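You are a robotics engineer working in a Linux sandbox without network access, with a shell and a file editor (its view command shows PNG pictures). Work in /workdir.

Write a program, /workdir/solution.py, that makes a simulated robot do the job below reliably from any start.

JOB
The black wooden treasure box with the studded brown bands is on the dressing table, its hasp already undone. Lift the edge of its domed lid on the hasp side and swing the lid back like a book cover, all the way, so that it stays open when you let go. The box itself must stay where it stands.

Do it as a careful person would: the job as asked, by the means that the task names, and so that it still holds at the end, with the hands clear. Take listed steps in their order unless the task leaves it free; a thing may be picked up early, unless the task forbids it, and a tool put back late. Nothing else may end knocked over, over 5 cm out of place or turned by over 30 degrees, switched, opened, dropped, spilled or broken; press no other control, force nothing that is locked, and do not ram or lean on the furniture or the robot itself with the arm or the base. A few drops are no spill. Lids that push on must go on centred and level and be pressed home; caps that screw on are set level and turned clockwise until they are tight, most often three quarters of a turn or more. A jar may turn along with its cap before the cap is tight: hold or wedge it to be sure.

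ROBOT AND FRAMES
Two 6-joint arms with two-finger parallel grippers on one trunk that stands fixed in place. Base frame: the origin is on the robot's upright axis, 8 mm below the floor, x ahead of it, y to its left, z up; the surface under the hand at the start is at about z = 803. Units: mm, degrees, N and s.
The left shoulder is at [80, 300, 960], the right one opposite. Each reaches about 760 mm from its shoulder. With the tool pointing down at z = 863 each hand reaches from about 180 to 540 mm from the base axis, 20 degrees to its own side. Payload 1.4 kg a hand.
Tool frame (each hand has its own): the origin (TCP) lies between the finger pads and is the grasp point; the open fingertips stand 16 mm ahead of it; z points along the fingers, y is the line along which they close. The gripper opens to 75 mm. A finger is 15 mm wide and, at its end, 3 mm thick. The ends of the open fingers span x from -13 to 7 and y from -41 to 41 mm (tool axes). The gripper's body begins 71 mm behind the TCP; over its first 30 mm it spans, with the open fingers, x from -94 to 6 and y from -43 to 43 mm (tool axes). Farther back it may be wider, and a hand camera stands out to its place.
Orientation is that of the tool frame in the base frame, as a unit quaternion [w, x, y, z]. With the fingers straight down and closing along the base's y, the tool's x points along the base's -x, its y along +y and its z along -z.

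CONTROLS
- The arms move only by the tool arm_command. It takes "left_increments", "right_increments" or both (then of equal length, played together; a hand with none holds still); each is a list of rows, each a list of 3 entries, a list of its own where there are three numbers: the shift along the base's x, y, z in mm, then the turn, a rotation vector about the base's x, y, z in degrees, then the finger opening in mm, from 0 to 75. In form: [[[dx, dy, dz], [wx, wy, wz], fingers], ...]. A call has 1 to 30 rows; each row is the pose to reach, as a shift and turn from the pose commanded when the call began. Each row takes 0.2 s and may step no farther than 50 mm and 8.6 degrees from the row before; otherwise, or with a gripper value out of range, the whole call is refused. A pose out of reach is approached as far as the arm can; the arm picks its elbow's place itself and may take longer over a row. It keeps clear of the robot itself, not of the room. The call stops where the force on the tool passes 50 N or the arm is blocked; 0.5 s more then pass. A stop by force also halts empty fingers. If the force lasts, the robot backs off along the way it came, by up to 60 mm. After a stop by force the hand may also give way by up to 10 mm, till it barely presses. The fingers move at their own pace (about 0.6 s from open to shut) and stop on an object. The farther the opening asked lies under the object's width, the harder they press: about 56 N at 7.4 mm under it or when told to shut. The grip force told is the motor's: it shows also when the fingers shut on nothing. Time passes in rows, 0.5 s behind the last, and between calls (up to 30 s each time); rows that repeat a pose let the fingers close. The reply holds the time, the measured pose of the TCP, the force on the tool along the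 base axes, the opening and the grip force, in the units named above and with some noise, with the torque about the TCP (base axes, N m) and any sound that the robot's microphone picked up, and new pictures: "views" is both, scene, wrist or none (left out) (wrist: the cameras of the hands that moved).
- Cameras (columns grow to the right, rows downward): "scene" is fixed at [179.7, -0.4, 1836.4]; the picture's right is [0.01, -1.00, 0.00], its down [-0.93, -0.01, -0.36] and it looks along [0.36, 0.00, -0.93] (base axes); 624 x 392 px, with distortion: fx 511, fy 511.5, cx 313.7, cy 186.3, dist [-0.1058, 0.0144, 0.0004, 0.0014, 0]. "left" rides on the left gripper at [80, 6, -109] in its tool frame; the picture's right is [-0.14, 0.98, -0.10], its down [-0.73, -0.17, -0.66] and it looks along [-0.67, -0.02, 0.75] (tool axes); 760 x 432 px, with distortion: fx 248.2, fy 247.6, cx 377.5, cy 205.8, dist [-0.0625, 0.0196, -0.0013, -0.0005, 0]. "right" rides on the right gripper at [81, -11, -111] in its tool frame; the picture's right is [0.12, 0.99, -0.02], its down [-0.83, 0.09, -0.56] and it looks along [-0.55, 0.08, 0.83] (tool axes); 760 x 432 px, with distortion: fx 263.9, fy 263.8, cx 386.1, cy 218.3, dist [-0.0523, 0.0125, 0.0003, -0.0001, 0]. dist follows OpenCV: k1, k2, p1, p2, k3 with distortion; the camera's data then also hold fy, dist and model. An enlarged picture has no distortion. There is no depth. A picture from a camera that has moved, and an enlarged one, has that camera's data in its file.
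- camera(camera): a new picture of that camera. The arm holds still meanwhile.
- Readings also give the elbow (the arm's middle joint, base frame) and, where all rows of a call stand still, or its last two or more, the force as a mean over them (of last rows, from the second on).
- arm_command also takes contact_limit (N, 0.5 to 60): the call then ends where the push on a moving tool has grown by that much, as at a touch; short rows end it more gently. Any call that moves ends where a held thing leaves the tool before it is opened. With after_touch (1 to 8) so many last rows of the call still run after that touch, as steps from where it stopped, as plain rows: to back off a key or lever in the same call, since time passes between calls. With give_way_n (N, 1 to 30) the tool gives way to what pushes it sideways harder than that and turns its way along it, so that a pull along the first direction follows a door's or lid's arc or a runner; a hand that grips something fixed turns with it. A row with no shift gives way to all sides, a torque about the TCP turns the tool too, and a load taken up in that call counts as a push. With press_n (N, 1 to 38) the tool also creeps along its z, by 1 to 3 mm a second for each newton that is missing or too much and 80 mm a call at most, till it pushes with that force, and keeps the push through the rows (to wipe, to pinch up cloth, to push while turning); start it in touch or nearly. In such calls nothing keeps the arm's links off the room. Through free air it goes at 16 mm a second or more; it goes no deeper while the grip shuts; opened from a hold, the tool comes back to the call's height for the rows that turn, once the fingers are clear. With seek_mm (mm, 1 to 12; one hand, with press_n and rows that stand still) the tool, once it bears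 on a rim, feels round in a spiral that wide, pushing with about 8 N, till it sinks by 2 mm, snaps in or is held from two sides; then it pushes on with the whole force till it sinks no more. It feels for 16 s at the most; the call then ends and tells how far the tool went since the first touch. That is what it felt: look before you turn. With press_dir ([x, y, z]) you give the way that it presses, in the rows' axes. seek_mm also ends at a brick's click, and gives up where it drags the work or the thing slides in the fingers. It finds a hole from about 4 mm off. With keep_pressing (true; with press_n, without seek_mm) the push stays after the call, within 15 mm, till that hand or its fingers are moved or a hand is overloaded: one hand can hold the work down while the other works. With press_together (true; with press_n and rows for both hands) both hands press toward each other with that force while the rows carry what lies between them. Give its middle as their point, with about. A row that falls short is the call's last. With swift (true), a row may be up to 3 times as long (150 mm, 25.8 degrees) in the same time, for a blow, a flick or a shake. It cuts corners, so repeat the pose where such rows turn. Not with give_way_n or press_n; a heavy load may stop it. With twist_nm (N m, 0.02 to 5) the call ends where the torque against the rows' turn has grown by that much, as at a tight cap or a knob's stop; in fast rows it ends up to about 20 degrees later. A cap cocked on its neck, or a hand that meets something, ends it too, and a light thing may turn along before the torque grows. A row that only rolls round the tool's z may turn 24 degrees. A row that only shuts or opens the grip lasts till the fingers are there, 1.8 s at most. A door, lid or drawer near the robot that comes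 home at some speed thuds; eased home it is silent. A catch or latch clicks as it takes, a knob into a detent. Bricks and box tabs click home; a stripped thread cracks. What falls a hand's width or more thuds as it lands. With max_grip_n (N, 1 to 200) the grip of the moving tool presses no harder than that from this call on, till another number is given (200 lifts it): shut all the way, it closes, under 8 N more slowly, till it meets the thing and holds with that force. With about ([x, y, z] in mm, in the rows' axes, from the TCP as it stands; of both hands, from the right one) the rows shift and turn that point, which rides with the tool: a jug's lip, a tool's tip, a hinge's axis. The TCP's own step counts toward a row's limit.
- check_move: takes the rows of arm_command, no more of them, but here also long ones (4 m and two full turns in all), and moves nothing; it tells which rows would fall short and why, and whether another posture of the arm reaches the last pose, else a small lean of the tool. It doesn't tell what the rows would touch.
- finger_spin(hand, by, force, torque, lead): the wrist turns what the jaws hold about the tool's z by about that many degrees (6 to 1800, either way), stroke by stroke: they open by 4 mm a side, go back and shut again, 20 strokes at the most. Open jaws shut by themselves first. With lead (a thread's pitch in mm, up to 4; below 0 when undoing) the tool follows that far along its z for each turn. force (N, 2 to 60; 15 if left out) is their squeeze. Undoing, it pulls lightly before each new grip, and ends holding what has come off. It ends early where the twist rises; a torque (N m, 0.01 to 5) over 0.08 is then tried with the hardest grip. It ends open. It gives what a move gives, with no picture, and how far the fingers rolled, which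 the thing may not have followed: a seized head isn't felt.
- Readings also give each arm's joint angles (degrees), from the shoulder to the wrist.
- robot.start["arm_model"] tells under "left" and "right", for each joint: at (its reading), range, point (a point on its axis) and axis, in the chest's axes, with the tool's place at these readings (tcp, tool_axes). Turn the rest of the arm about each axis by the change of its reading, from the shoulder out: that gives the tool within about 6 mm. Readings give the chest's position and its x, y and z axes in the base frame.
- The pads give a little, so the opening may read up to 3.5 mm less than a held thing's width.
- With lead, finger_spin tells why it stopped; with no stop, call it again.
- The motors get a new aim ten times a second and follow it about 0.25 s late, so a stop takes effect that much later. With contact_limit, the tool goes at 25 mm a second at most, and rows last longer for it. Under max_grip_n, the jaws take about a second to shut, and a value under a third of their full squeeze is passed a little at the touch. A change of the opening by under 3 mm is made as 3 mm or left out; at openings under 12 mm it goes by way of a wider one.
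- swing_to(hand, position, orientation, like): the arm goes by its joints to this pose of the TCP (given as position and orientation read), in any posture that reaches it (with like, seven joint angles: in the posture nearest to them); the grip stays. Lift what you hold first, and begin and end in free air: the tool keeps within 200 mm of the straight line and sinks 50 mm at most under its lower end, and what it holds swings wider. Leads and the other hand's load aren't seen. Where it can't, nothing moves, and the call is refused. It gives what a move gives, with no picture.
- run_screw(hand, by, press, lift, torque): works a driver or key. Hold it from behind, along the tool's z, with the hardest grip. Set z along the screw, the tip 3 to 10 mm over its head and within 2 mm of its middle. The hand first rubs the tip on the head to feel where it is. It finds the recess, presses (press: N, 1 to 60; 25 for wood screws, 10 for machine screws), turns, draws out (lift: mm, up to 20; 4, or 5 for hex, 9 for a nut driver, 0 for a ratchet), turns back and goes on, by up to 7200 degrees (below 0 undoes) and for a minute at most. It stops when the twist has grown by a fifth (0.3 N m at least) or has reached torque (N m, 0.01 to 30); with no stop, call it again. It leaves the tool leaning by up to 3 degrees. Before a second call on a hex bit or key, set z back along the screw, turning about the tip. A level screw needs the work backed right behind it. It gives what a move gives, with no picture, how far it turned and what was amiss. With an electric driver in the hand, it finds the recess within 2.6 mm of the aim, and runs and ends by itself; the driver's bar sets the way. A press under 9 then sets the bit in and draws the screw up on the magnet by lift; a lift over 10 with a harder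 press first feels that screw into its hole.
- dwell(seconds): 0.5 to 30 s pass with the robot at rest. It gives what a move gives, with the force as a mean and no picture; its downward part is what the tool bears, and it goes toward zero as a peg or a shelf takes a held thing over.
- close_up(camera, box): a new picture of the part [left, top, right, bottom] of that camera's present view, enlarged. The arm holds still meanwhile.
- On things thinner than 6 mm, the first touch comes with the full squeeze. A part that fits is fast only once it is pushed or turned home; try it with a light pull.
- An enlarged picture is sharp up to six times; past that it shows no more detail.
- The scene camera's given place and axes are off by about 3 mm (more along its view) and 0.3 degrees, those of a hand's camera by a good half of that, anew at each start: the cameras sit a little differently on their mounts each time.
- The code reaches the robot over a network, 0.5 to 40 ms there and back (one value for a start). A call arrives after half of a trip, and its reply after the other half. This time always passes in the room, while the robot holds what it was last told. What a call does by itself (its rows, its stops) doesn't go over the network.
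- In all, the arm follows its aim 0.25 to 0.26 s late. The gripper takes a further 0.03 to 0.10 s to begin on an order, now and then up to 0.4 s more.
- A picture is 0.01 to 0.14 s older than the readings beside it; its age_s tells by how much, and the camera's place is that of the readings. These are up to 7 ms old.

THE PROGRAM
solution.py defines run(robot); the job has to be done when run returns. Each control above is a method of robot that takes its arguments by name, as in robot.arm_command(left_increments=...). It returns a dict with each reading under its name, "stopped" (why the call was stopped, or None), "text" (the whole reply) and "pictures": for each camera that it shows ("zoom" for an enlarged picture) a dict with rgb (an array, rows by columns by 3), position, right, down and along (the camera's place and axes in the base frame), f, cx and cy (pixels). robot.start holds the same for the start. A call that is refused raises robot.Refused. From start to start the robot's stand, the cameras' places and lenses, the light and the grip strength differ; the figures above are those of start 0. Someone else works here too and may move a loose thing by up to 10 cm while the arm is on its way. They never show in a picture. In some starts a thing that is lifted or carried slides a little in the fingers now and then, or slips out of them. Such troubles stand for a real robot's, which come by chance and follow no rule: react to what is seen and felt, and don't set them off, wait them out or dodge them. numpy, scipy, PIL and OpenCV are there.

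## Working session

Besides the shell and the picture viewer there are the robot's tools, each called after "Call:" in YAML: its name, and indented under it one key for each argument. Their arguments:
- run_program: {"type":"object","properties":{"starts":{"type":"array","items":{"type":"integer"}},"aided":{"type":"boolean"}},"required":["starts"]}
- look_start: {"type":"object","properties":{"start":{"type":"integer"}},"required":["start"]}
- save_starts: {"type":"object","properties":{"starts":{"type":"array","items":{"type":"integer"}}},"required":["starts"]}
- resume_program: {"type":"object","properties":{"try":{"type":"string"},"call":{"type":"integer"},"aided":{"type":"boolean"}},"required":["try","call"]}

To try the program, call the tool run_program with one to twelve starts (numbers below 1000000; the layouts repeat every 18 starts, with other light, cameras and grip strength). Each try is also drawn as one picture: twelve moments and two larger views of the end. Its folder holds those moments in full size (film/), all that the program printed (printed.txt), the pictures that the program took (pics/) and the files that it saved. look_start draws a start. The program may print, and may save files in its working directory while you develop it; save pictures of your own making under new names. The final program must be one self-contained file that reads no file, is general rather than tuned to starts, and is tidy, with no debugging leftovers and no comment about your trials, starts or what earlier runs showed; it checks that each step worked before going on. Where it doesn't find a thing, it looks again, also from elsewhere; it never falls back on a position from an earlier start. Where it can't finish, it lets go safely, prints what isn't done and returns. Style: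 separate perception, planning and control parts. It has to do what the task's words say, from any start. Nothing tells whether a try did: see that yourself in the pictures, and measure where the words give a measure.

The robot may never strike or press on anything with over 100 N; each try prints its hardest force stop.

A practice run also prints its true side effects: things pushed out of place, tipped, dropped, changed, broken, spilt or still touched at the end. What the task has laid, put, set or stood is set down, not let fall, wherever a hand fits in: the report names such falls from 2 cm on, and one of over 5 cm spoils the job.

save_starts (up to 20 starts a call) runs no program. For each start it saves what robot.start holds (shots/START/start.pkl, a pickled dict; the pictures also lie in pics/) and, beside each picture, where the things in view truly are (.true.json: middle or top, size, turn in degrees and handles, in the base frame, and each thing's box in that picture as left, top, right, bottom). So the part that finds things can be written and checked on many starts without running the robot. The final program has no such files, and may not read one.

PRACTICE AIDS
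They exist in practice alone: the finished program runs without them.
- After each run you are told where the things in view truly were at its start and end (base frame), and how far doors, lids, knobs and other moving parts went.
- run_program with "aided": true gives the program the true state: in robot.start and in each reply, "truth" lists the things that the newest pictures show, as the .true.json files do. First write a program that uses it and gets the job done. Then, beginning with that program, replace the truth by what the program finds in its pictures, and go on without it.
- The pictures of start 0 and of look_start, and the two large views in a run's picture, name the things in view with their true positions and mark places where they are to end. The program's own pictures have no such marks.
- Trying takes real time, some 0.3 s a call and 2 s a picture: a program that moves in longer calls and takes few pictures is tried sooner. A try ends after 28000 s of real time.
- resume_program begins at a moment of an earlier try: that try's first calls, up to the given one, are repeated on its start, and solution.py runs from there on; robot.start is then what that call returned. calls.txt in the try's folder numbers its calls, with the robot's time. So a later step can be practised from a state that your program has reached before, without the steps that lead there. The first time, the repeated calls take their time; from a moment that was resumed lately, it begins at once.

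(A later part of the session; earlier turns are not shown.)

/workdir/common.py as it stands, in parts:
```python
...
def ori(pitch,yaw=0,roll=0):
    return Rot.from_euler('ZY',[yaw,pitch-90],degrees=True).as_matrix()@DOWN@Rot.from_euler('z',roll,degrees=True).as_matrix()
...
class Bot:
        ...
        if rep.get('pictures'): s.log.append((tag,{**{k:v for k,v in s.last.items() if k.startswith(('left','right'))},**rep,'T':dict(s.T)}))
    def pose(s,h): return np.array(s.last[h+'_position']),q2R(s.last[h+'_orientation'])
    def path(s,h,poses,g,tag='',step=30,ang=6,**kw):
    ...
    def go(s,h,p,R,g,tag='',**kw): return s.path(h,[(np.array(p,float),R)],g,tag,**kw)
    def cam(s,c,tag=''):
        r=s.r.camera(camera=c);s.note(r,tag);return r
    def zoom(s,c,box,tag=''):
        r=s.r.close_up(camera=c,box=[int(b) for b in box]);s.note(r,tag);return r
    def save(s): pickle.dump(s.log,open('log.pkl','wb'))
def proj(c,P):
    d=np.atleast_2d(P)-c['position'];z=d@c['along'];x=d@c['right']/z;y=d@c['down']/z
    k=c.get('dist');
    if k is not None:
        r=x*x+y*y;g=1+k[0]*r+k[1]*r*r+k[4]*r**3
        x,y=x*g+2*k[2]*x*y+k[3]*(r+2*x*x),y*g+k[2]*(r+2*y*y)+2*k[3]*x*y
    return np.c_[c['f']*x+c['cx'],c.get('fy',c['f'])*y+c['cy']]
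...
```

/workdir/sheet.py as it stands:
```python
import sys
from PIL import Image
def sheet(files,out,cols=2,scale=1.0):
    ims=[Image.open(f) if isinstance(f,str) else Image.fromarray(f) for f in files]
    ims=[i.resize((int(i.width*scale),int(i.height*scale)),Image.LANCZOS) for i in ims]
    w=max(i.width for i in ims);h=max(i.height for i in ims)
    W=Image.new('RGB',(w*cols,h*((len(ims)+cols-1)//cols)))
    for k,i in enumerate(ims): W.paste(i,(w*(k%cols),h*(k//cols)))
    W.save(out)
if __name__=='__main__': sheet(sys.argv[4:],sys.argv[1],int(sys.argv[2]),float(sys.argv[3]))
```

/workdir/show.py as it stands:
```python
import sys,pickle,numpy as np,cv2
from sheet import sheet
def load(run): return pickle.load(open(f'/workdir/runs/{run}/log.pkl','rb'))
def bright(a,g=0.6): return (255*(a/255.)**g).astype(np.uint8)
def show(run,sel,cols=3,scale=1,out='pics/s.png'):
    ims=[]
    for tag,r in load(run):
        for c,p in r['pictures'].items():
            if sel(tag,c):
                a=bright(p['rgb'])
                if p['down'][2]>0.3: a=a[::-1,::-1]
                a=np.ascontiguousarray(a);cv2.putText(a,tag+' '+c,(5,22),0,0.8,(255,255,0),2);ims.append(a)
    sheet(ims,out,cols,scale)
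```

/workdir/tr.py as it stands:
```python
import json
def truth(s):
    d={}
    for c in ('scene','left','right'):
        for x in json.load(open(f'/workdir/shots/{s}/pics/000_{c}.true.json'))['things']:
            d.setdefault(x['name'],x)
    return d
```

View /workdir/pics/s.png

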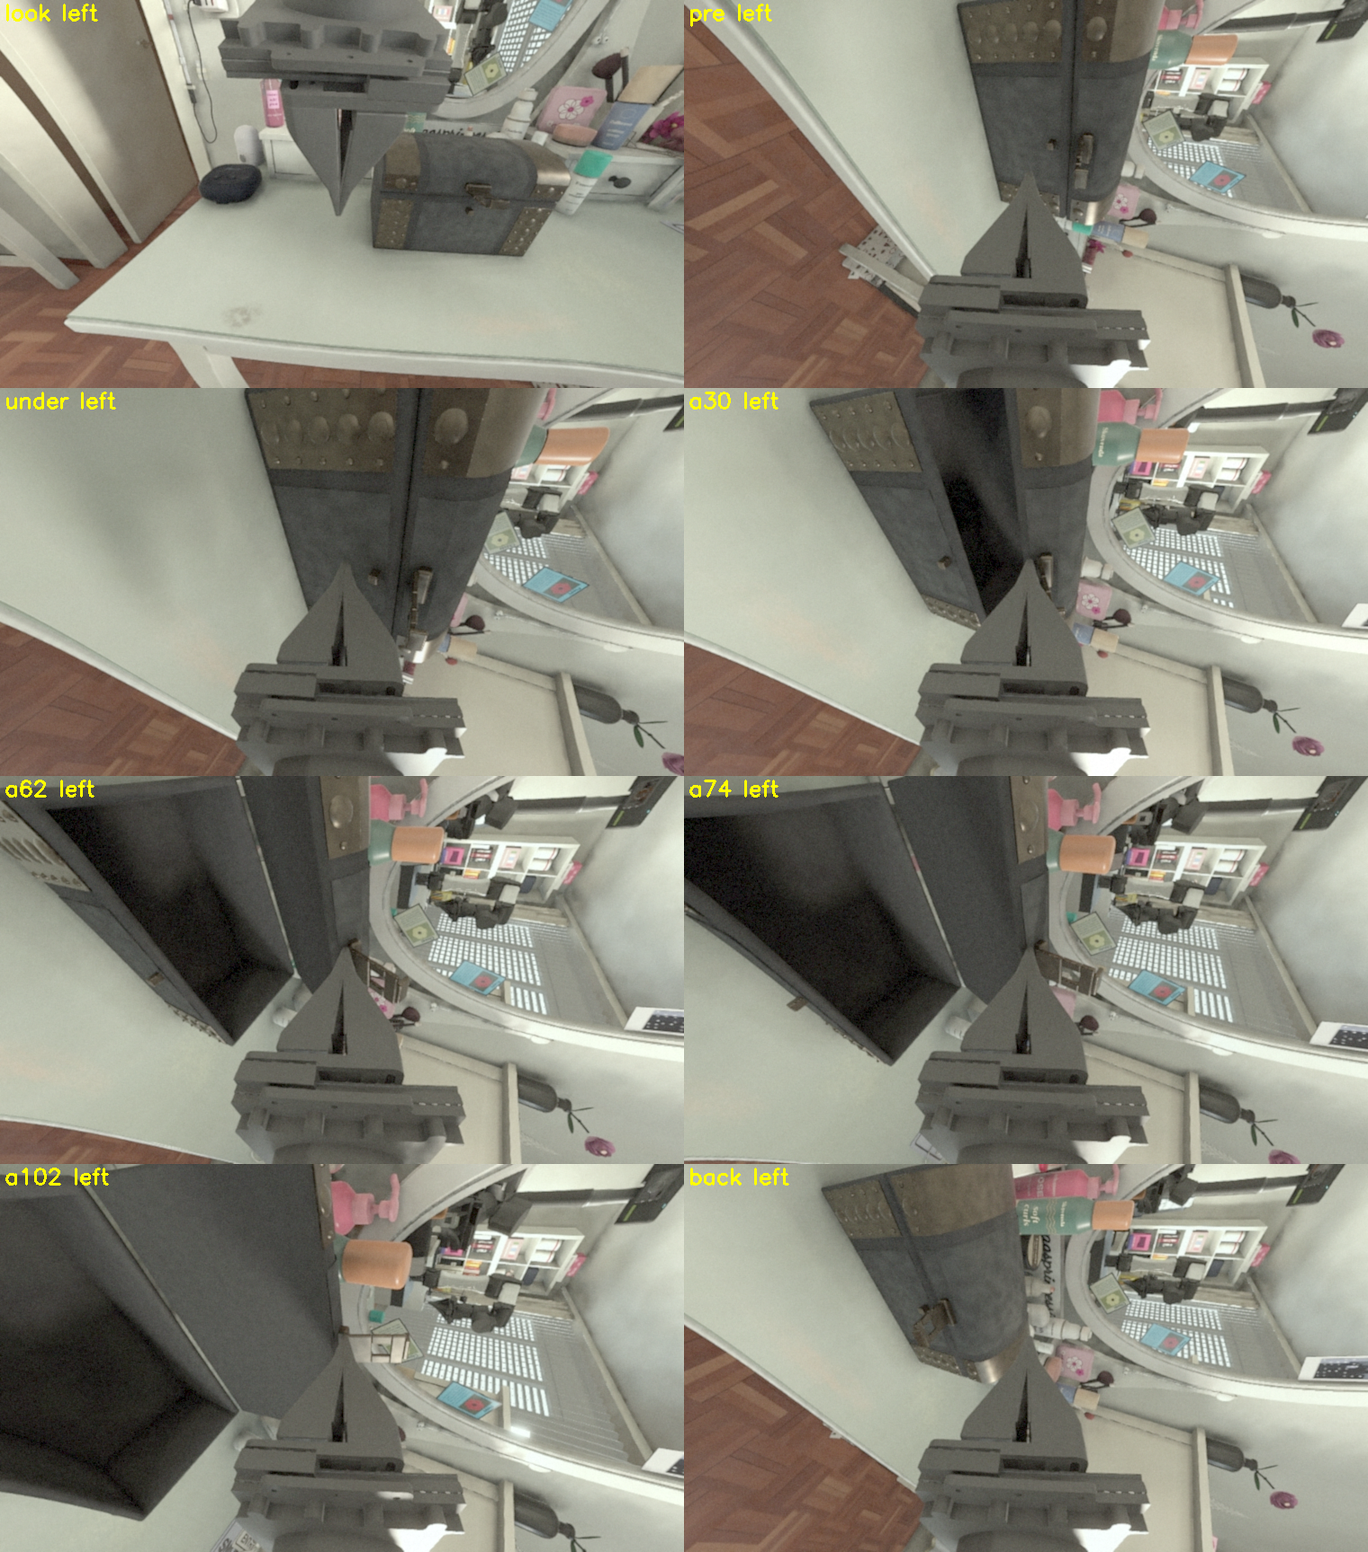

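```bash
cd /workdir; cp common.py solution.py; cat >> solution.py <<'E'
def run(robot):
    b=Bot(robot)
    try:
        lid=b.T['treasure box lid'];P=np.array(lid['pivot']);H=np.array(b.T['treasure box hasp']['pivot']);C=(P+H)/2-[0,0,25]
        def z(h,tag,pt,mm):
            c=b.cam(h,tag)['pictures'][h];u,v=proj(c,pt)[0];w=mm*c['f']/((pt-c['position'])@c['along'])
            b.zoom(h,[max(0,u-w),max(0,v-w*.7),u+w,v+w*.7],tag)
        b.go('left',[330,250,960],ori(70),75,'a')
        b.go('left',H+[-140,-10,40],ori(25,3),75,'f');z('left','front',H-[0,0,30],140)
        b.go('left',[330,300,980],ori(70),75,'a')
        b.go('right',[400,-250,980],ori(80),75,'a')
        b.go('right',C+[-20,-215,90],ori(35,85),75,'side');z('right','side',C+[-10,-90,0],130)
    finally: b.save()
E
```

```text
(no output)
```

Call:
run_program:
  starts: [8]
  aided: true

```text
start 8: the program ran to its end; ended at 11 s after 9 calls; force stops 0; side effects: treasure lid was not taken as far as it goes; picture: runs/007_start8/film.png
truly, at the start (base frame, mm): treasure box lid middle [497.0, 69.0, 920.0], turned to -0.0 degrees (shut 0.0, open 100.0); speaker play button middle [520.0, 437.0, 848.0], slid to -0.0 (shut 0.0, open 2.0); mascara cap middle [533.0, -436.0, 818.0], turned -81.0 degrees; no smoking sign middle [468.0, -475.0, 806.0], turned -92.0 degrees; speaker power button middle [516.0, 466.0, 848.0], slid to -0.0 (shut 0.0, open 2.0); portable radio speaker middle [543.0, 455.0, 826.0], turned -83.0 degrees; silver mascara middle [563.0, -430.0, 817.0], turned -81.0 degrees; lilac liner brush middle [622.0, 269.0, 913.0], turned -171.0 degrees; charging cable plug middle [390.0, -516.0, 810.0], turned 108.0 degrees; treasure box hasp middle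 [410.0, 64.0, 913.0], turned to 100.0 degrees (shut 0.0, open 100.0); dry shampoo can cap middle [608.0, -188.0, 908.0], turned -124.0 degrees; dry shampoo can middle [608.0, -188.0, 851.0], turned -124.0 degrees; no entry sign middle [492.0, -510.0, 808.0], turned -94.0 degrees; white charging cable middle [431.0, -534.0, 809.0]; treasure box middle [492.0, 68.0, 851.0], turned -87.0 degrees; square perfume bottle middle [641.0, 350.0, 949.0], turned -82.0 degrees
truly, at the end (base frame, mm): treasure box lid middle [497.0, 69.0, 920.0], turned to -0.0 degrees (shut 0.0, open 100.0); dry shampoo can cap middle [608.0, -188.0, 908.0], turned -124.0 degrees; dry shampoo can middle [608.0, -188.0, 851.0], turned -124.0 degrees; roll-on cap middle [655.0, -112.0, 890.0], turned -133.0 degrees; roll-on deodorant middle [655.0, -112.0, 853.0], turned -133.0 degrees; treasure box hasp middle [410.0, 64.0, 913.0], turned to 100.0 degrees (shut 0.0, open 100.0); deodorant spray button middle [703.0, -136.0, 997.0], slid to -0.0 (shut 0.0, open 3.0); small face mist cap middle [698.0, -179.0, 911.0], turned -122.0 degrees; white deodorant can middle [703.0, -136.0, 894.0], turned -120.0 degrees; powder jar lid middle [697.0, -245.0, 935.0], turned -87.0 degrees; powder jar middle [697.0, -245.0, 922.0], turned -87.0 degrees; treasure box middle [492.0, 68.0, 851.0], turned -87.0 degrees; small face mist middle [698.0, -179.0, 855.0], turned -122.0 degrees; sun cream cap middle [705.0, -52.0, 905.0], turned -139.0 degrees; speaker play button middle [520.0, 437.0, 848.0], slid to -0.0 (shut 0.0, open 2.0); setting spray middle [686.0, -310.0, 966.0], turned -129.0 degrees
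truly, parts that move: treasure box lid turns from 0 (shut) to 100 (open) degrees: -0 at the start, -0 to -0 on the way, -0 at the end; speaker play button slides from 0 (shut) to 2 (open) mm: -0 at the start, -0 to -0 on the way, -0 at the end; speaker power button slides from 0 (shut) to 2 (open) mm: -0 at the start, -0 to -0 on the way, -0 at the end; treasure box hasp turns from 0 (shut) to 100 (open) degrees: 100 at the start, 100 to 100 on the way, 100 at the end; curler handle turns from 0 (shut) to 15 (open) degrees: -0 at the start, -0 to -0 on the way, -0 at the end; deodorant spray button slides from 0 (shut) to 3 (open) mm: -0 at the start, -0 to -0 on the way, -0 at the end
```

```bash
cd /workdir; R=$(ls -d runs/*_start8 | tail -1); python3 -c "
from show import *
show('$(basename $R)',lambda t,c:c=='zoom',2,1.5)"
```

```text
(no output)
```

View /workdir/pics/s.png

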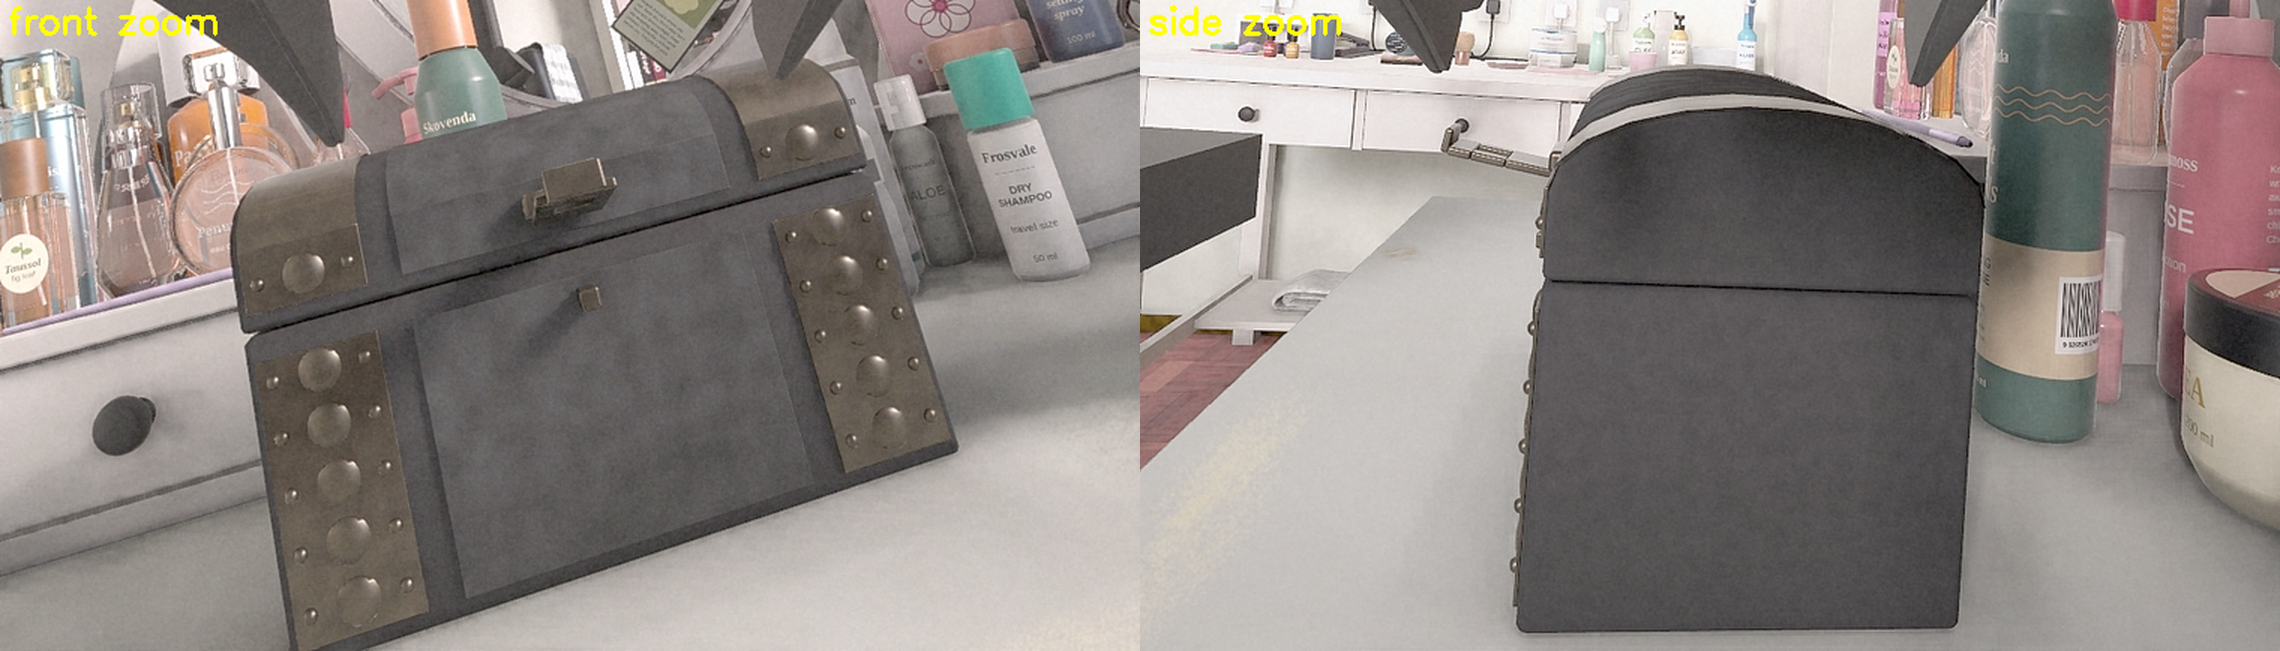

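```bash
cd /workdir; python3 -c "
import cv2,numpy as np
from show import load
from scipy.optimize import least_squares
from scipy.spatial.transform import Rotation as Rot
np.set_printoptions(suppress=True,precision=1,linewidth=200)
H=cv2.getPerspectiveTransform(np.float32([[243,336],[866,169],[961,450],[292.5,667]]),np.float32([[100,0],[-100,0],[-100,-86],[100,-86]]))
for n,p in dict(bandL_tl=(258,363),bandL_tr=(377,331),bandL_br=(429,611),bandL_bl=(300,648),bandR_tl=(773,221),bandR_tr=(872,195),bandR_bl=(845,472),bandR_br=(949,439),lidL_br=(367,283),lidL_bl=(245,315),lidL_tr=(357,224),lidR_bl=(760,180),panel_tl=(415,325),panel_bl=(465,598),staple=(588,298),plate_tl=(542,171),plate_tr=(598,158)).items():
    print(n,cv2.perspectiveTransform(np.float32([[p]]),H)[0,0])
c=[r['pictures']['zoom'] for t,r in load('007_start8') if 'zoom' in r['pictures']][1]
h,w=c['rgb'].shape[:2]
def nrm(p):
    p=np.array(p,float);u=w-1-((p[:,0]-1140+.5)/1.5-.5);v=h-1-((p[:,1]+.5)/1.5-.5);return np.c_[(u-c['cx'])/c['f'],(v-c['cy'])/c['f']]
px=nrm([[1544,281],[1977,296],[1958,628],[1516,633]])
R0=np.array([c['right'],c['down'],c['along']])
def f(x):
    P=np.array([[0,-100,0],[x[6],-100,0],[x[6],-100,-86],[0,-100,-86]])-x[:3];q=P@(R0@Rot.from_rotvec(x[3:6]).as_matrix()).T
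    return (q[:,:2]/q[:,2:]-px).ravel()*c['f']
r=least_squares(f,[30,-400,50,0,0,0,115]);print(r.x,r.fun);x=r.x
for p in [(1545,190),(1556,168),(1580,148),(1620,128),(1680,112),(1765,107),(1850,117),(1910,138),(1960,165),(1982,190),(1982,210)]:
    d=np.r_[nrm([p])[0],1]@(R0@Rot.from_rotvec(x[3:6]).as_matrix());print(p,x[:3]+d*(-100-x[1])/d[1])
for p in [(1445,152),(1550,174),(1449,127)]:
    d=np.r_[nrm([p])[0],1]@(R0@Rot.from_rotvec(x[3:6]).as_matrix());print('hasp',p,x[:3]+d*(-10-x[1])/d[1])
"
```

```text
bandL_tl [97.  -8.4]
bandL_tr [62.1 -8.5]
bandL_br [ 62.2 -83.3]
bandL_bl [ 97.4 -82.2]
bandR_tl [-64.7  -8. ]
bandR_tr [-99.1  -8.3]
bandR_bl [-63.2 -82.1]
bandR_br [-97.5 -82.2]
lidL_br [62.4  5.5]
lidL_bl [98.6  5.6]
lidL_tr [62.1 23.2]
lidR_bl [-64.5   5.2]
panel_tl [51.  -9.7]
panel_bl [ 52. -83.]
staple [ -1.3 -15.5]
plate_tl [ 3.1 25. ]
plate_tr [-15.3  24.6]
[  15.  -333.    65.3   -0.     0.     0.   113.7] [ 0.1  0.1  0.  -0.1 -0.   0.  -0.1 -0. ]
(1545, 190) [  -1.5 -100.    22.6]
(1556, 168) [   0.8 -100.    28.2]
(1580, 148) [   6.4 -100.    33.6]
(1620, 128) [  16.1 -100.    39.2]
(1680, 112) [  31.1 -100.    44.1]
(1765, 107) [  53.1 -100.    46.7]
(1850, 117) [  75.9 -100.    45.5]
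(1910, 138) [  92.6 -100.    40.9]
(1960, 165) [ 106.9 -100.    34.5]
(1982, 190) [ 113.4 -100.    28.1]
(1982, 210) [ 113.7 -100.    22.8]
hasp (1445, 152) [-42.8 -10.   17.5]
hasp (1550, 174) [ -6.6 -10.   11.8]
hasp (1449, 127) [-42.1 -10.   26.1]
```

```bash
cd /workdir; cat > part_perception.py <<'E'
"""Open the lid of the treasure box on the dressing table.

The box is found by fitting a model of its shape to the scene camera's and the
working hand's pictures. The shut fingers, laid flat like a spatula, go under
the lid's front edge where the hasp stands out, and carry it round the hinge.
Lengths are in mm and angles in degrees, in the base frame unless told otherwise.
"""
from dataclasses import dataclass

import cv2
import numpy as np
from scipy.optimize import least_squares
from scipy.spatial.transform import Rotation

UP = np.array([0.0, 0.0, 1.0])
OUTWARD = {"left": 1.0, "right": -1.0}
FINGERTIP = np.array([-2.0, 0.0, 15.0])  # end of the shut fingers, tool frame


def turn(rotation_vector):
    """Rotation matrix (or a stack of them) for a rotation vector."""
    return Rotation.from_rotvec(rotation_vector, degrees=True).as_matrix()


def turn_between(first, second):
    """Rotation vector that takes one orientation to another."""
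    return Rotation.from_matrix(second @ first.T).as_rotvec(degrees=True)


@dataclass
class Pose:
    """A tool frame: the TCP, and the tool's axes as columns."""
    position: np.ndarray
    axes: np.ndarray

    def place(self, points):
        return self.position + np.asarray(points, float) @ self.axes.T

    @property
    def tip(self):
        return self.place(FINGERTIP)


# ----------------------------------------------------------------------------
# The box's shape
# ----------------------------------------------------------------------------
# Box frame: origin in the middle of the front seam between body and lid,
# x toward the hinge, y along it, z up. The figures hold for scale 1.

HALF_WIDTH, DEPTH, BODY_HEIGHT = 100.0, 116.0, 86.0
LID_SKIRT, LID_HEIGHT = 24.0, 44.0
BAND_INNER, BAND_OUTER = 63.0, 97.5
BAND_FOOT, BAND_UNDER_SEAM, BAND_OVER_SEAM = -82.5, -8.3, 5.5
HINGE = np.array([DEPTH, 0.0, 0.0])
HASP_ROOT = np.array([-3.0, 0.0, 9.0])  # both on the raised hasp's underside
HASP_END = np.array([-43.0, 0.0, 16.0])
LID_OPEN = 100.0


@dataclass
class Box:
    origin: np.ndarray
    yaw: float
    scale: float

    @classmethod
    def from_vector(cls, values):
        return cls(np.array(values[:3]), values[3], values[4])

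    @property
    def vector(self):
        return np.r_[self.origin, self.yaw, self.scale]

    @property
    def axes(self):
        return turn(self.yaw * UP)

    def place(self, points):
        return self.origin + self.scale * np.asarray(points, float) @ self.axes.T

    def local(self, points):
        return (points - self.origin) @ self.axes / self.scale


def swung(points, angle):
    """Where points of the lid are in the box frame when it stands at this angle."""
    return HINGE + (np.asarray(points, float) - HINGE) @ turn([0.0, angle, 0.0]).T


def lid_profile():
    """The lid's section (x, z) from its front edge over the dome to the hinge."""
    across = np.linspace(-1.0, 1.0, 11)
    dome = np.c_[DEPTH * (1 + across) / 2, LID_HEIGHT - (LID_HEIGHT - LID_SKIRT) * across ** 2]
    return np.vstack([[0.0, 0.0], dome, [DEPTH, 0.0]])


def extrude(profile, ys=(-HALF_WIDTH, HALF_WIDTH)):
    return np.array([[x, y, z] for y in ys for x, z in profile], float)


BODY_CORNERS = extrude([(0, 0), (DEPTH, 0), (DEPTH, -BODY_HEIGHT), (0, -BODY_HEIGHT)])
LID_CORNERS = extrude(lid_profile())


def band_borders():
    """Borders of the brown bands: (start, end, way into the band, face normal, on the lid)."""
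    front = np.array([-1.0, 0.0, 0.0])
    profile = np.vstack([[0.0, BAND_OVER_SEAM], lid_profile()[1:-1]])
    for side in (-1.0, 1.0):
        inner, outer, sideways = side * BAND_INNER, side * BAND_OUTER, np.array([0.0, side, 0.0])
        yield [0, inner, BAND_FOOT], [0, inner, BAND_UNDER_SEAM], sideways, front, False
        yield [0, inner, BAND_UNDER_SEAM], [0, outer, BAND_UNDER_SEAM], -UP, front, False
        yield [0, inner, BAND_OVER_SEAM], [0, outer, BAND_OVER_SEAM], UP, front, True
        line = extrude(profile, [inner])
        for start, end in zip(line, line[1:]):
            yield start, end, sideways, unit(np.cross(end - start, [0.0, 1.0, 0.0])), True


def unit(vectors):
    return vectors / np.maximum(np.linalg.norm(vectors, axis=-1, keepdims=True), 1e-9)


class Edges:
    """Points on the edges that the box shows to an eye, in the box frame.

    Each has a way across its edge: out of the dark outline, or into a brown band.
    """
    SPACING = 6.0

    def __init__(self, eye, lid):
        self.lid = lid
        solids = [BODY_CORNERS, swung(LID_CORNERS, lid)]
        outlines = [self._outline(corners, eye) for corners in solids]
        cones = [np.array([across for _, _, across in outline]) for outline in outlines]
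        rows = []
        for on_lid, outline in enumerate(outlines):
            for start, end, across in outline:
                points = self._spread(start, end)
                covered = ((points + 3 * across - eye) @ cones[1 - on_lid].T < 0).all(axis=1)
                rows += [(point, across, False, on_lid) for point in points[~covered]]
        for start, end, inward, normal, on_lid in band_borders():
            swing = lid if on_lid else 0.0
            start, end = swung([start, end], swing)
            inward, normal = np.array([inward, normal]) @ turn([0.0, swing, 0.0]).T
            across = unit(np.cross(start - eye, end - eye))
            across *= np.sign(across @ inward)
            rows += [(point, across, True, on_lid) for point in self._spread(start, end)
                     if unit(eye - point) @ normal > 0.25]
        self.points, self.across = (np.array([row[i] for row in rows]) for i in (0, 1))
        self.is_band, self.on_lid = (np.array([row[i] for row in rows], bool) for i in (2, 3))

    @staticmethod
    def _outline(corners, eye):
        """The outline of a convex solid: (start, end, outward normal of the sight plane)."""
        sight = unit(corners.mean(axis=0) - eye)
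        first = unit(np.cross(sight, [0.3, 0.9, 0.3]))
        rays = corners - eye
        flat = rays @ np.c_[first, np.cross(sight, first)] / np.maximum(rays @ sight, 1.0)[:, None]
        ring = corners[cv2.convexHull(np.float32(flat), returnPoints=False).ravel()]
        following = np.roll(ring, -1, axis=0)
        normals = unit(np.cross(ring - eye, following - eye))
        return list(zip(ring, following, -normals * np.sign(normals @ sight)[:, None]))

    @classmethod
    def _spread(cls, start, end):
        count = int(round(np.linalg.norm(end - start) / cls.SPACING))
        return start + np.outer((np.arange(count) + 0.5) / max(count, 1), end - start)

    def at(self, lid):
        """The same points with the lid at a slightly different angle."""
        return np.where(self.on_lid[:, None], swung(self.points, lid - self.lid), self.points)


# ----------------------------------------------------------------------------
# Perception
# ----------------------------------------------------------------------------

SCENE_DOUBT = np.array([3.0, 3.0, 4.0, 0.3, 0.3, 0.3])  # spread of a camera's shift and turn
HAND_DOUBT = np.array([7.0, 7.0, 7.0, 3.5, 3.5, 3.5])
OUTLINE_CONTRAST, BAND_CONTRAST = 0.5, 0.1  # steps in `light` and `warmth` that count in full


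class View:
    """One picture, with what is estimated for it alone.

    `error` is the shift and turn (about `pivot`) from the camera's told place to
    its true one, and `lid` is the lid's angle when the picture was taken.
    """

    def __init__(self, picture, tool=None):
        self.position = np.array(picture["position"], float)
        self.axes = np.array([picture["right"], picture["down"], picture["along"]], float).T
        self.focal = np.array([picture["f"], picture.get("fy", picture["f"])], float)
        self.centre = np.array([picture["cx"], picture["cy"]], float)
        self.distortion = np.array(picture.get("dist", np.zeros(5)), float)
        self.pivot = self.position if tool is None else tool.tip
        self.doubt = SCENE_DOUBT if tool is None else HAND_DOUBT
        self.expected_error = np.zeros(6)
        self.error = np.zeros(6)
        self.lid, self.lid_doubt = 0.0, 0.0

        rgb = np.asarray(picture["rgb"], np.float32)
        self.light = np.log(cv2.GaussianBlur(rgb.mean(axis=2), (0, 0), 0.8) + 10)
        red, _, blue = cv2.split(cv2.GaussianBlur(rgb, (0, 0), 1.3))
        self.warmth = (red - blue) / (red + blue + 10)
        self.clear = np.ones(self.light.shape, np.float32)
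        if tool is not None:
            self._hide_gripper(tool)

    def _hide_gripper(self, tool):
        """Leave out the pixels behind the camera's own shut gripper."""
        fingers = [[x, side * y, z] for side in (-1, 1)
                   for x, y, z in ((9, 4, 19), (-13, 4, 19), (8, 30, -55), (-90, 30, -70))]
        body = [[x, y, z] for x in (4, -94) for y in (-54, 54) for z in (-52, -100)]
        for part in (fingers, body):
            pixels = self.pixels((tool.place(part) - self.position) @ self.axes)
            cv2.fillConvexPoly(self.clear, cv2.convexHull(np.int32(pixels)), 0.0)

    def pixels(self, points):
        """Pixels of points that are given in the camera's own frame."""
        depth = np.maximum(points[..., 2], 1.0)
        x, y = (np.clip(points[..., i] / depth, -2.5, 2.5) for i in (0, 1))
        k1, k2, p1, p2, k3 = self.distortion
        r2 = np.minimum(x * x + y * y, 4.0)
        gain = 1 + r2 * (k1 + r2 * (k2 + r2 * k3))
        bent = np.stack([x * gain + 2 * p1 * x * y + p2 * (r2 + 2 * x * x),
                         y * gain + p1 * (r2 + 2 * y * y) + 2 * p2 * x * y], axis=-1)
        return bent * self.focal + self.centre

    def mapping(self, box, error=None):
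        """(matrix, offset) with which box points @ matrix + offset are in the camera's frame."""
        error = self.error if error is None else error
        tilt = turn(error[3:])
        eye = self.pivot + error[:3] + tilt @ (self.position - self.pivot)
        axes = tilt @ self.axes
        return box.scale * box.axes.T @ axes, (box.origin - eye) @ axes

    def edges(self, box, lid=None):
        matrix, offset = self.mapping(box)
        return Edges(-offset @ np.linalg.inv(matrix), self.lid if lid is None else lid)

    def sample(self, edges, points):
        """The cue of each edge at camera-frame points (..., edge, 3); NaN where hidden."""
        pixels = np.float32(self.pixels(points)).reshape(-1, len(edges.points), 2)
        light, warmth, clear = (cv2.remap(image, pixels, None, cv2.INTER_LINEAR)
                                for image in (self.light, self.warmth, self.clear))
        cue = np.where(edges.is_band, warmth / BAND_CONTRAST, light / OUTLINE_CONTRAST)
        return np.where(clear > 0.99, cue, np.nan).reshape(points.shape[:-1])


def likeness(view, edges, matrices, offsets, gap):
    """How well each of many placings (see View.mapping) shows the outline and the bands."""
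    def cue(shift):
        points = edges.points + shift * edges.across
        return view.sample(edges, points @ matrices + offsets[:, None])

    step = np.clip(cue(gap) - cue(-gap), -1.0, 1.0)
    step = np.nan_to_num(step, nan=0.3)
    return (2 * step[:, ~edges.is_band].mean(axis=1) + step[:, edges.is_band].mean(axis=1)) / 3


def match_edges(view, box, reach):
    """Seek each edge point's counterpart in the picture, up to `reach` across the edge.

    Returns the edges, how far across each counterpart lies, and its strength (NaN if hidden).
    """
    edges = view.edges(box)
    matrix, offset = view.mapping(box)
    pixel_size = (edges.points @ matrix + offset)[:, 2] / view.focal[0]
    gap = np.maximum(1.8 * pixel_size, max(1.2, reach / 5))
    shifts = np.linspace(-reach, reach, 41)[:, None]

    def cue(side):
        points = edges.points + (shifts + side * gap)[..., None] * edges.across
        return view.sample(edges, points @ matrix + offset)

    step = cue(1) - cue(-1)
    merit = np.sqrt(np.maximum(np.nan_to_num(step), 0.0)) * (1 - 0.4 * (shifts / reach) ** 2)
    best = merit.argmax(axis=0)
    strength = np.clip(step[best, np.arange(len(best))], 0.0, 1.0)
    strength[(best == 0) | (best == len(shifts) - 1)] = 0.0
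    strength[np.isnan(step).any(axis=0)] = np.nan
    return edges, shifts[best, 0], strength


def support(view, box):
    """The share of the box's edge points in view that the picture bears out."""
    _, across, strength = match_edges(view, box, 4.0)
    seen = ~np.isnan(strength)
    found = (strength[seen] > 0.35) & (np.abs(across[seen]) < 1.7)
    return found.sum() / max(seen.sum(), 30)


def refine(box, views, expected, doubt, reaches=(8.0, 5.0, 3.0, 3.0)):
    """Fit the box, and each view's error and lid angle, to the edges in the pictures.

    `expected` and `doubt` tell what is known of the box beforehand; no doubt holds it fixed.
    """
    mean = np.concatenate([expected.vector] + [np.r_[v.expected_error, v.lid] for v in views])
    spread = np.concatenate([doubt] + [np.r_[v.doubt, v.lid_doubt] for v in views])
    state = np.concatenate([box.vector] + [np.r_[v.error, v.lid] for v in views])
    free = spread > 0

    def unpack(deviations):
        values = mean.copy()
        values[free] += deviations * spread[free]
        return Box.from_vector(values), values[5:].reshape(-1, 7)

    def sight_planes(view, reach):
        """For each matched edge point, the normal of the plane of sight that it must lie in."""
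        edges, across, strength = match_edges(view, box, reach)
        matrix, offset = view.mapping(box)
        rays = unit((edges.points + across[:, None] * edges.across) @ matrix + offset)
        normals = edges.across @ matrix
        normals = unit(normals - rays * (normals * rays).sum(axis=1, keepdims=True))
        return edges, normals, np.where(strength > 0.25, strength, 0.0)

    def residuals(deviations, planes, tolerance):
        trial, rest = unpack(deviations)
        parts = [deviations]
        for view, own, (edges, normals, weight) in zip(views, rest, planes):
            matrix, offset = view.mapping(trial, own[:6])
            miss = ((edges.at(own[6]) @ matrix + offset) * normals).sum(axis=1) / trial.scale
            parts.append(weight * miss / np.hypot(1.0, miss / tolerance))
        return np.concatenate(parts)

    solution = (state - mean)[free] / spread[free]
    for reach in reaches:
        matched = [sight_planes(view, reach) for view in views]
        solution = least_squares(residuals, solution, args=(matched, 0.6 * reach), max_nfev=8).x
        box, others = unpack(solution)
        for view, values in zip(views, others):
            view.error, view.lid = values[:6], values[6]
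    return box


ANYWHERE = np.array([300.0, 300.0, 70.0, 30.0, 0.08])  # doubts in the order of Box.vector
FIXED = np.zeros(5)
USUAL_BOX = Box(np.array([500.0, 0.0, 845.0]), 0.0, 1.0)


def distinct_best(scores, places, apart, count):
    """Indices of the best scores whose places lie apart from each other."""
    scores, chosen = scores.copy(), []
    while len(chosen) < count and np.isfinite(scores).any():
        chosen.append(int(scores.argmax()))
        scores[np.linalg.norm(places - places[chosen[-1]], axis=1) < apart] = -np.inf
    return chosen


def search_table(view):
    """Seek the box all over the work area in a scene picture; its height stays rough."""
    places = np.array([[x, y, USUAL_BOX.origin[2]]
                       for x in range(300, 740, 10) for y in range(-380, 390, 10)], float)
    shapes = [(yaw, scale) for yaw in range(-32, 33, 8) for scale in (0.8, 0.9, 1.0, 1.1, 1.2)]
    edges = view.edges(USUAL_BOX)
    offsets = (places - view.position) @ view.axes
    scores = np.array([likeness(view, edges, view.mapping(Box(places[0], *shape))[0], offsets, 9.0)
                       for shape in shapes])
    fits = []
    for i in distinct_best(scores.max(axis=0), places, 15.0, 5):
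        view.error = np.zeros(6)
        box = Box(places[i], *shapes[scores[:, i].argmax()])
        box = refine(box, [view], USUAL_BOX, ANYWHERE, (14.0, 9.0, 6.0, 4.0))
        fits.append((support(view, box), box, view.error))
    _, box, view.error = max(fits, key=lambda fit: fit[0])
    return box


def along_sight(box, eye, rise):
    """The box that looks the same from this eye but stands higher by `rise`."""
    ratio = 1 + rise / (box.origin[2] - eye[2])
    return Box(eye + ratio * (box.origin - eye), box.yaw, ratio * box.scale)


def align_hand_view(view, box, eye=None, height_doubt=0.0):
    """Find the box in a hand's picture by a shrinking random search over the camera's error.

    With `height_doubt` the box may also slide along its line of sight from `eye`.
    Sets the view's error and returns the box.
    """
    random = np.random.default_rng(0)
    eye = view.position + 1000 * UP if eye is None else eye
    spread = np.r_[view.doubt, height_doubt]

    def placing(deviations):
        values = deviations * spread
        return along_sight(box, eye, values[6]), view.expected_error + values[:6]

    best = np.zeros((1, 7))
    for count, width, gap in ((5000, 1.2, 12.0), (1500, 0.45, 8.0), (1500, 0.25, 5.0), (1000, 0.12, 3.5)):
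        found, view.error = placing(best[0])
        trials = best[random.integers(len(best), size=count)] + width * random.normal(size=(count, 7))
        trials = np.vstack([best, trials])
        matrices, offsets = map(np.array, zip(*(view.mapping(*placing(t)) for t in trials)))
        scores = likeness(view, view.edges(found), matrices, offsets, gap)
        best = trials[np.argsort(0.003 * (trials ** 2).sum(axis=1) - scores)[:25]]
    found, view.error = placing(best[0])
    return found
E
cat > off.py <<'E'
import sys,time,glob,pickle,importlib,os
import numpy as np,cv2
from part_perception import *
from show import load,bright
from sheet import sheet
from tr import truth
np.set_printoptions(suppress=True,precision=1,linewidth=220)
def tbox(T):
    P=np.array(T['treasure box lid']['pivot']);H=np.array(T['treasure box hasp']['pivot']);f=P-H;f[2]=0;s=np.linalg.norm(f)/119.3;f/=np.linalg.norm(f)
    if 'treasure box' in T: s=T['treasure box']['size'][0]/200
    return Box(P-f*116*s,np.degrees(np.arctan2(f[1],f[0])),s)
def tool(r,h):
    q=r[h+'_orientation'];return Pose(np.array(r[h+'_position']),Rotation.from_quat([*q[1:],q[0]]).as_matrix())
def draw(pic,v,box,txt=''):
    a=np.ascontiguousarray(bright(pic['rgb']));a[v.clear<.5]//=2
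    e,ac,st=match_edges(v,box,4.);m,o=v.mapping(box)
    for p,x,s in zip(v.pixels(e.points@m+o),ac,st):
        cv2.circle(a,tuple(int(round(k*4)) for k in p),5,(0,0,255) if np.isnan(s) else (0,255,0) if s>.35 and abs(x)<1.7 else (255,0,0),-1,cv2.LINE_AA,2)
    cv2.putText(a,txt,(5,22),0,0.8,(255,255,0),2);return a
if __name__=='__main__':
    ims=[]
    for s in sorted(int(x) for x in os.listdir('shots')):
        pic=pickle.load(open(f'shots/{s}/start.pkl','rb'))['pictures']['scene'];v=View(pic);t=time.time()
        b=search_table(v);T=tbox(truth(s));c=along_sight(b,v.position,T.origin[2]-b.origin[2])
        print(s,'sup %.2f'%support(v,b),'dz %.0f'%(b.origin[2]-T.origin[2]),(c.vector-T.vector)*[1,1,1,1,100],'%.1fs'%(time.time()-t))
E
python3 off.py
```

```text
0 sup 0.92 dz -22 [ 5.3  4.3  0.  -1.1  0.3] 4.5s
1 sup 0.90 dz 28 [ 0.6 11.4 -0.  -0.3  0.4] 5.0s
2 sup 0.98 dz 13 [ -4.6 -12.3   0.   -0.6   0.8] 3.8s
3 sup 0.99 dz 5 [ 9.   9.1 -0.  -0.1 -0.5] 4.5s
4 sup 0.93 dz 16 [18.7 11.2  0.  -0.1  0.8] 3.4s
5 sup 0.75 dz -10 [12.6 -7.1  0.  -0.4 -0. ] 4.4s
6 sup 0.87 dz 8 [ 5.7 -9.5  0.   0.1  1.1] 4.3s
7 sup 0.90 dz 17 [ 8.2 -8.3  0.   0.2 -0.9] 4.4s
8 sup 0.80 dz 1 [ 8.5 13.4  0.  -2.1  0.5] 4.7s
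9 sup 0.87 dz 7 [-2.5  0.1  0.  -0.4  0.3] 4.7s
10 sup 0.99 dz 7 [-1.1  2.3  0.  -0.5 -1.2] 4.9s
11 sup 1.00 dz 16 [ 4.5  7.   0.  -0.   0.2] 3.4s
12 sup 0.88 dz 11 [ -2.1 -14.7   0.    0.1  -0.2] 4.5s
13 sup 0.74 dz -1 [ 0.8 -2.4  0.  -0.2 -0.8] 4.6s
14 sup 0.88 dz 7 [ 2.5 -6.6  0.  -0.6 -0. ] 4.5s
15 sup 1.00 dz 14 [ 0.8  5.2  0.   0.1 -0.5] 3.6s
16 sup 0.88 dz -6 [ 6.7 -7.9  0.   0.2 -0.2] 4.2s
17 sup 0.89 dz -17 [ 9.3 -8.1  0.   0.6 -1. ] 3.3s
18 sup 0.92 dz -23 [12.1  0.7  0.  -0.   0.1] 4.7s
19 sup 0.90 dz 27 [-2.4 13.7  0.  -0.7  0.1] 5.0s
23 sup 0.90 dz -0 [  7.  -20.   -0.   -0.4  -0.7] 4.8s
28 sup 0.92 dz 12 [ 3.8 -2.2 -0.   0.1 -0.2] 4.5s
1000 sup 0.89 dz 13 [ 2.6 -3.9  0.  -0.1  0.1] 3.3s
54321 sup 0.99 dz 16 [ 7.9  2.5  0.  -0.3  0.1] 3.6s
```

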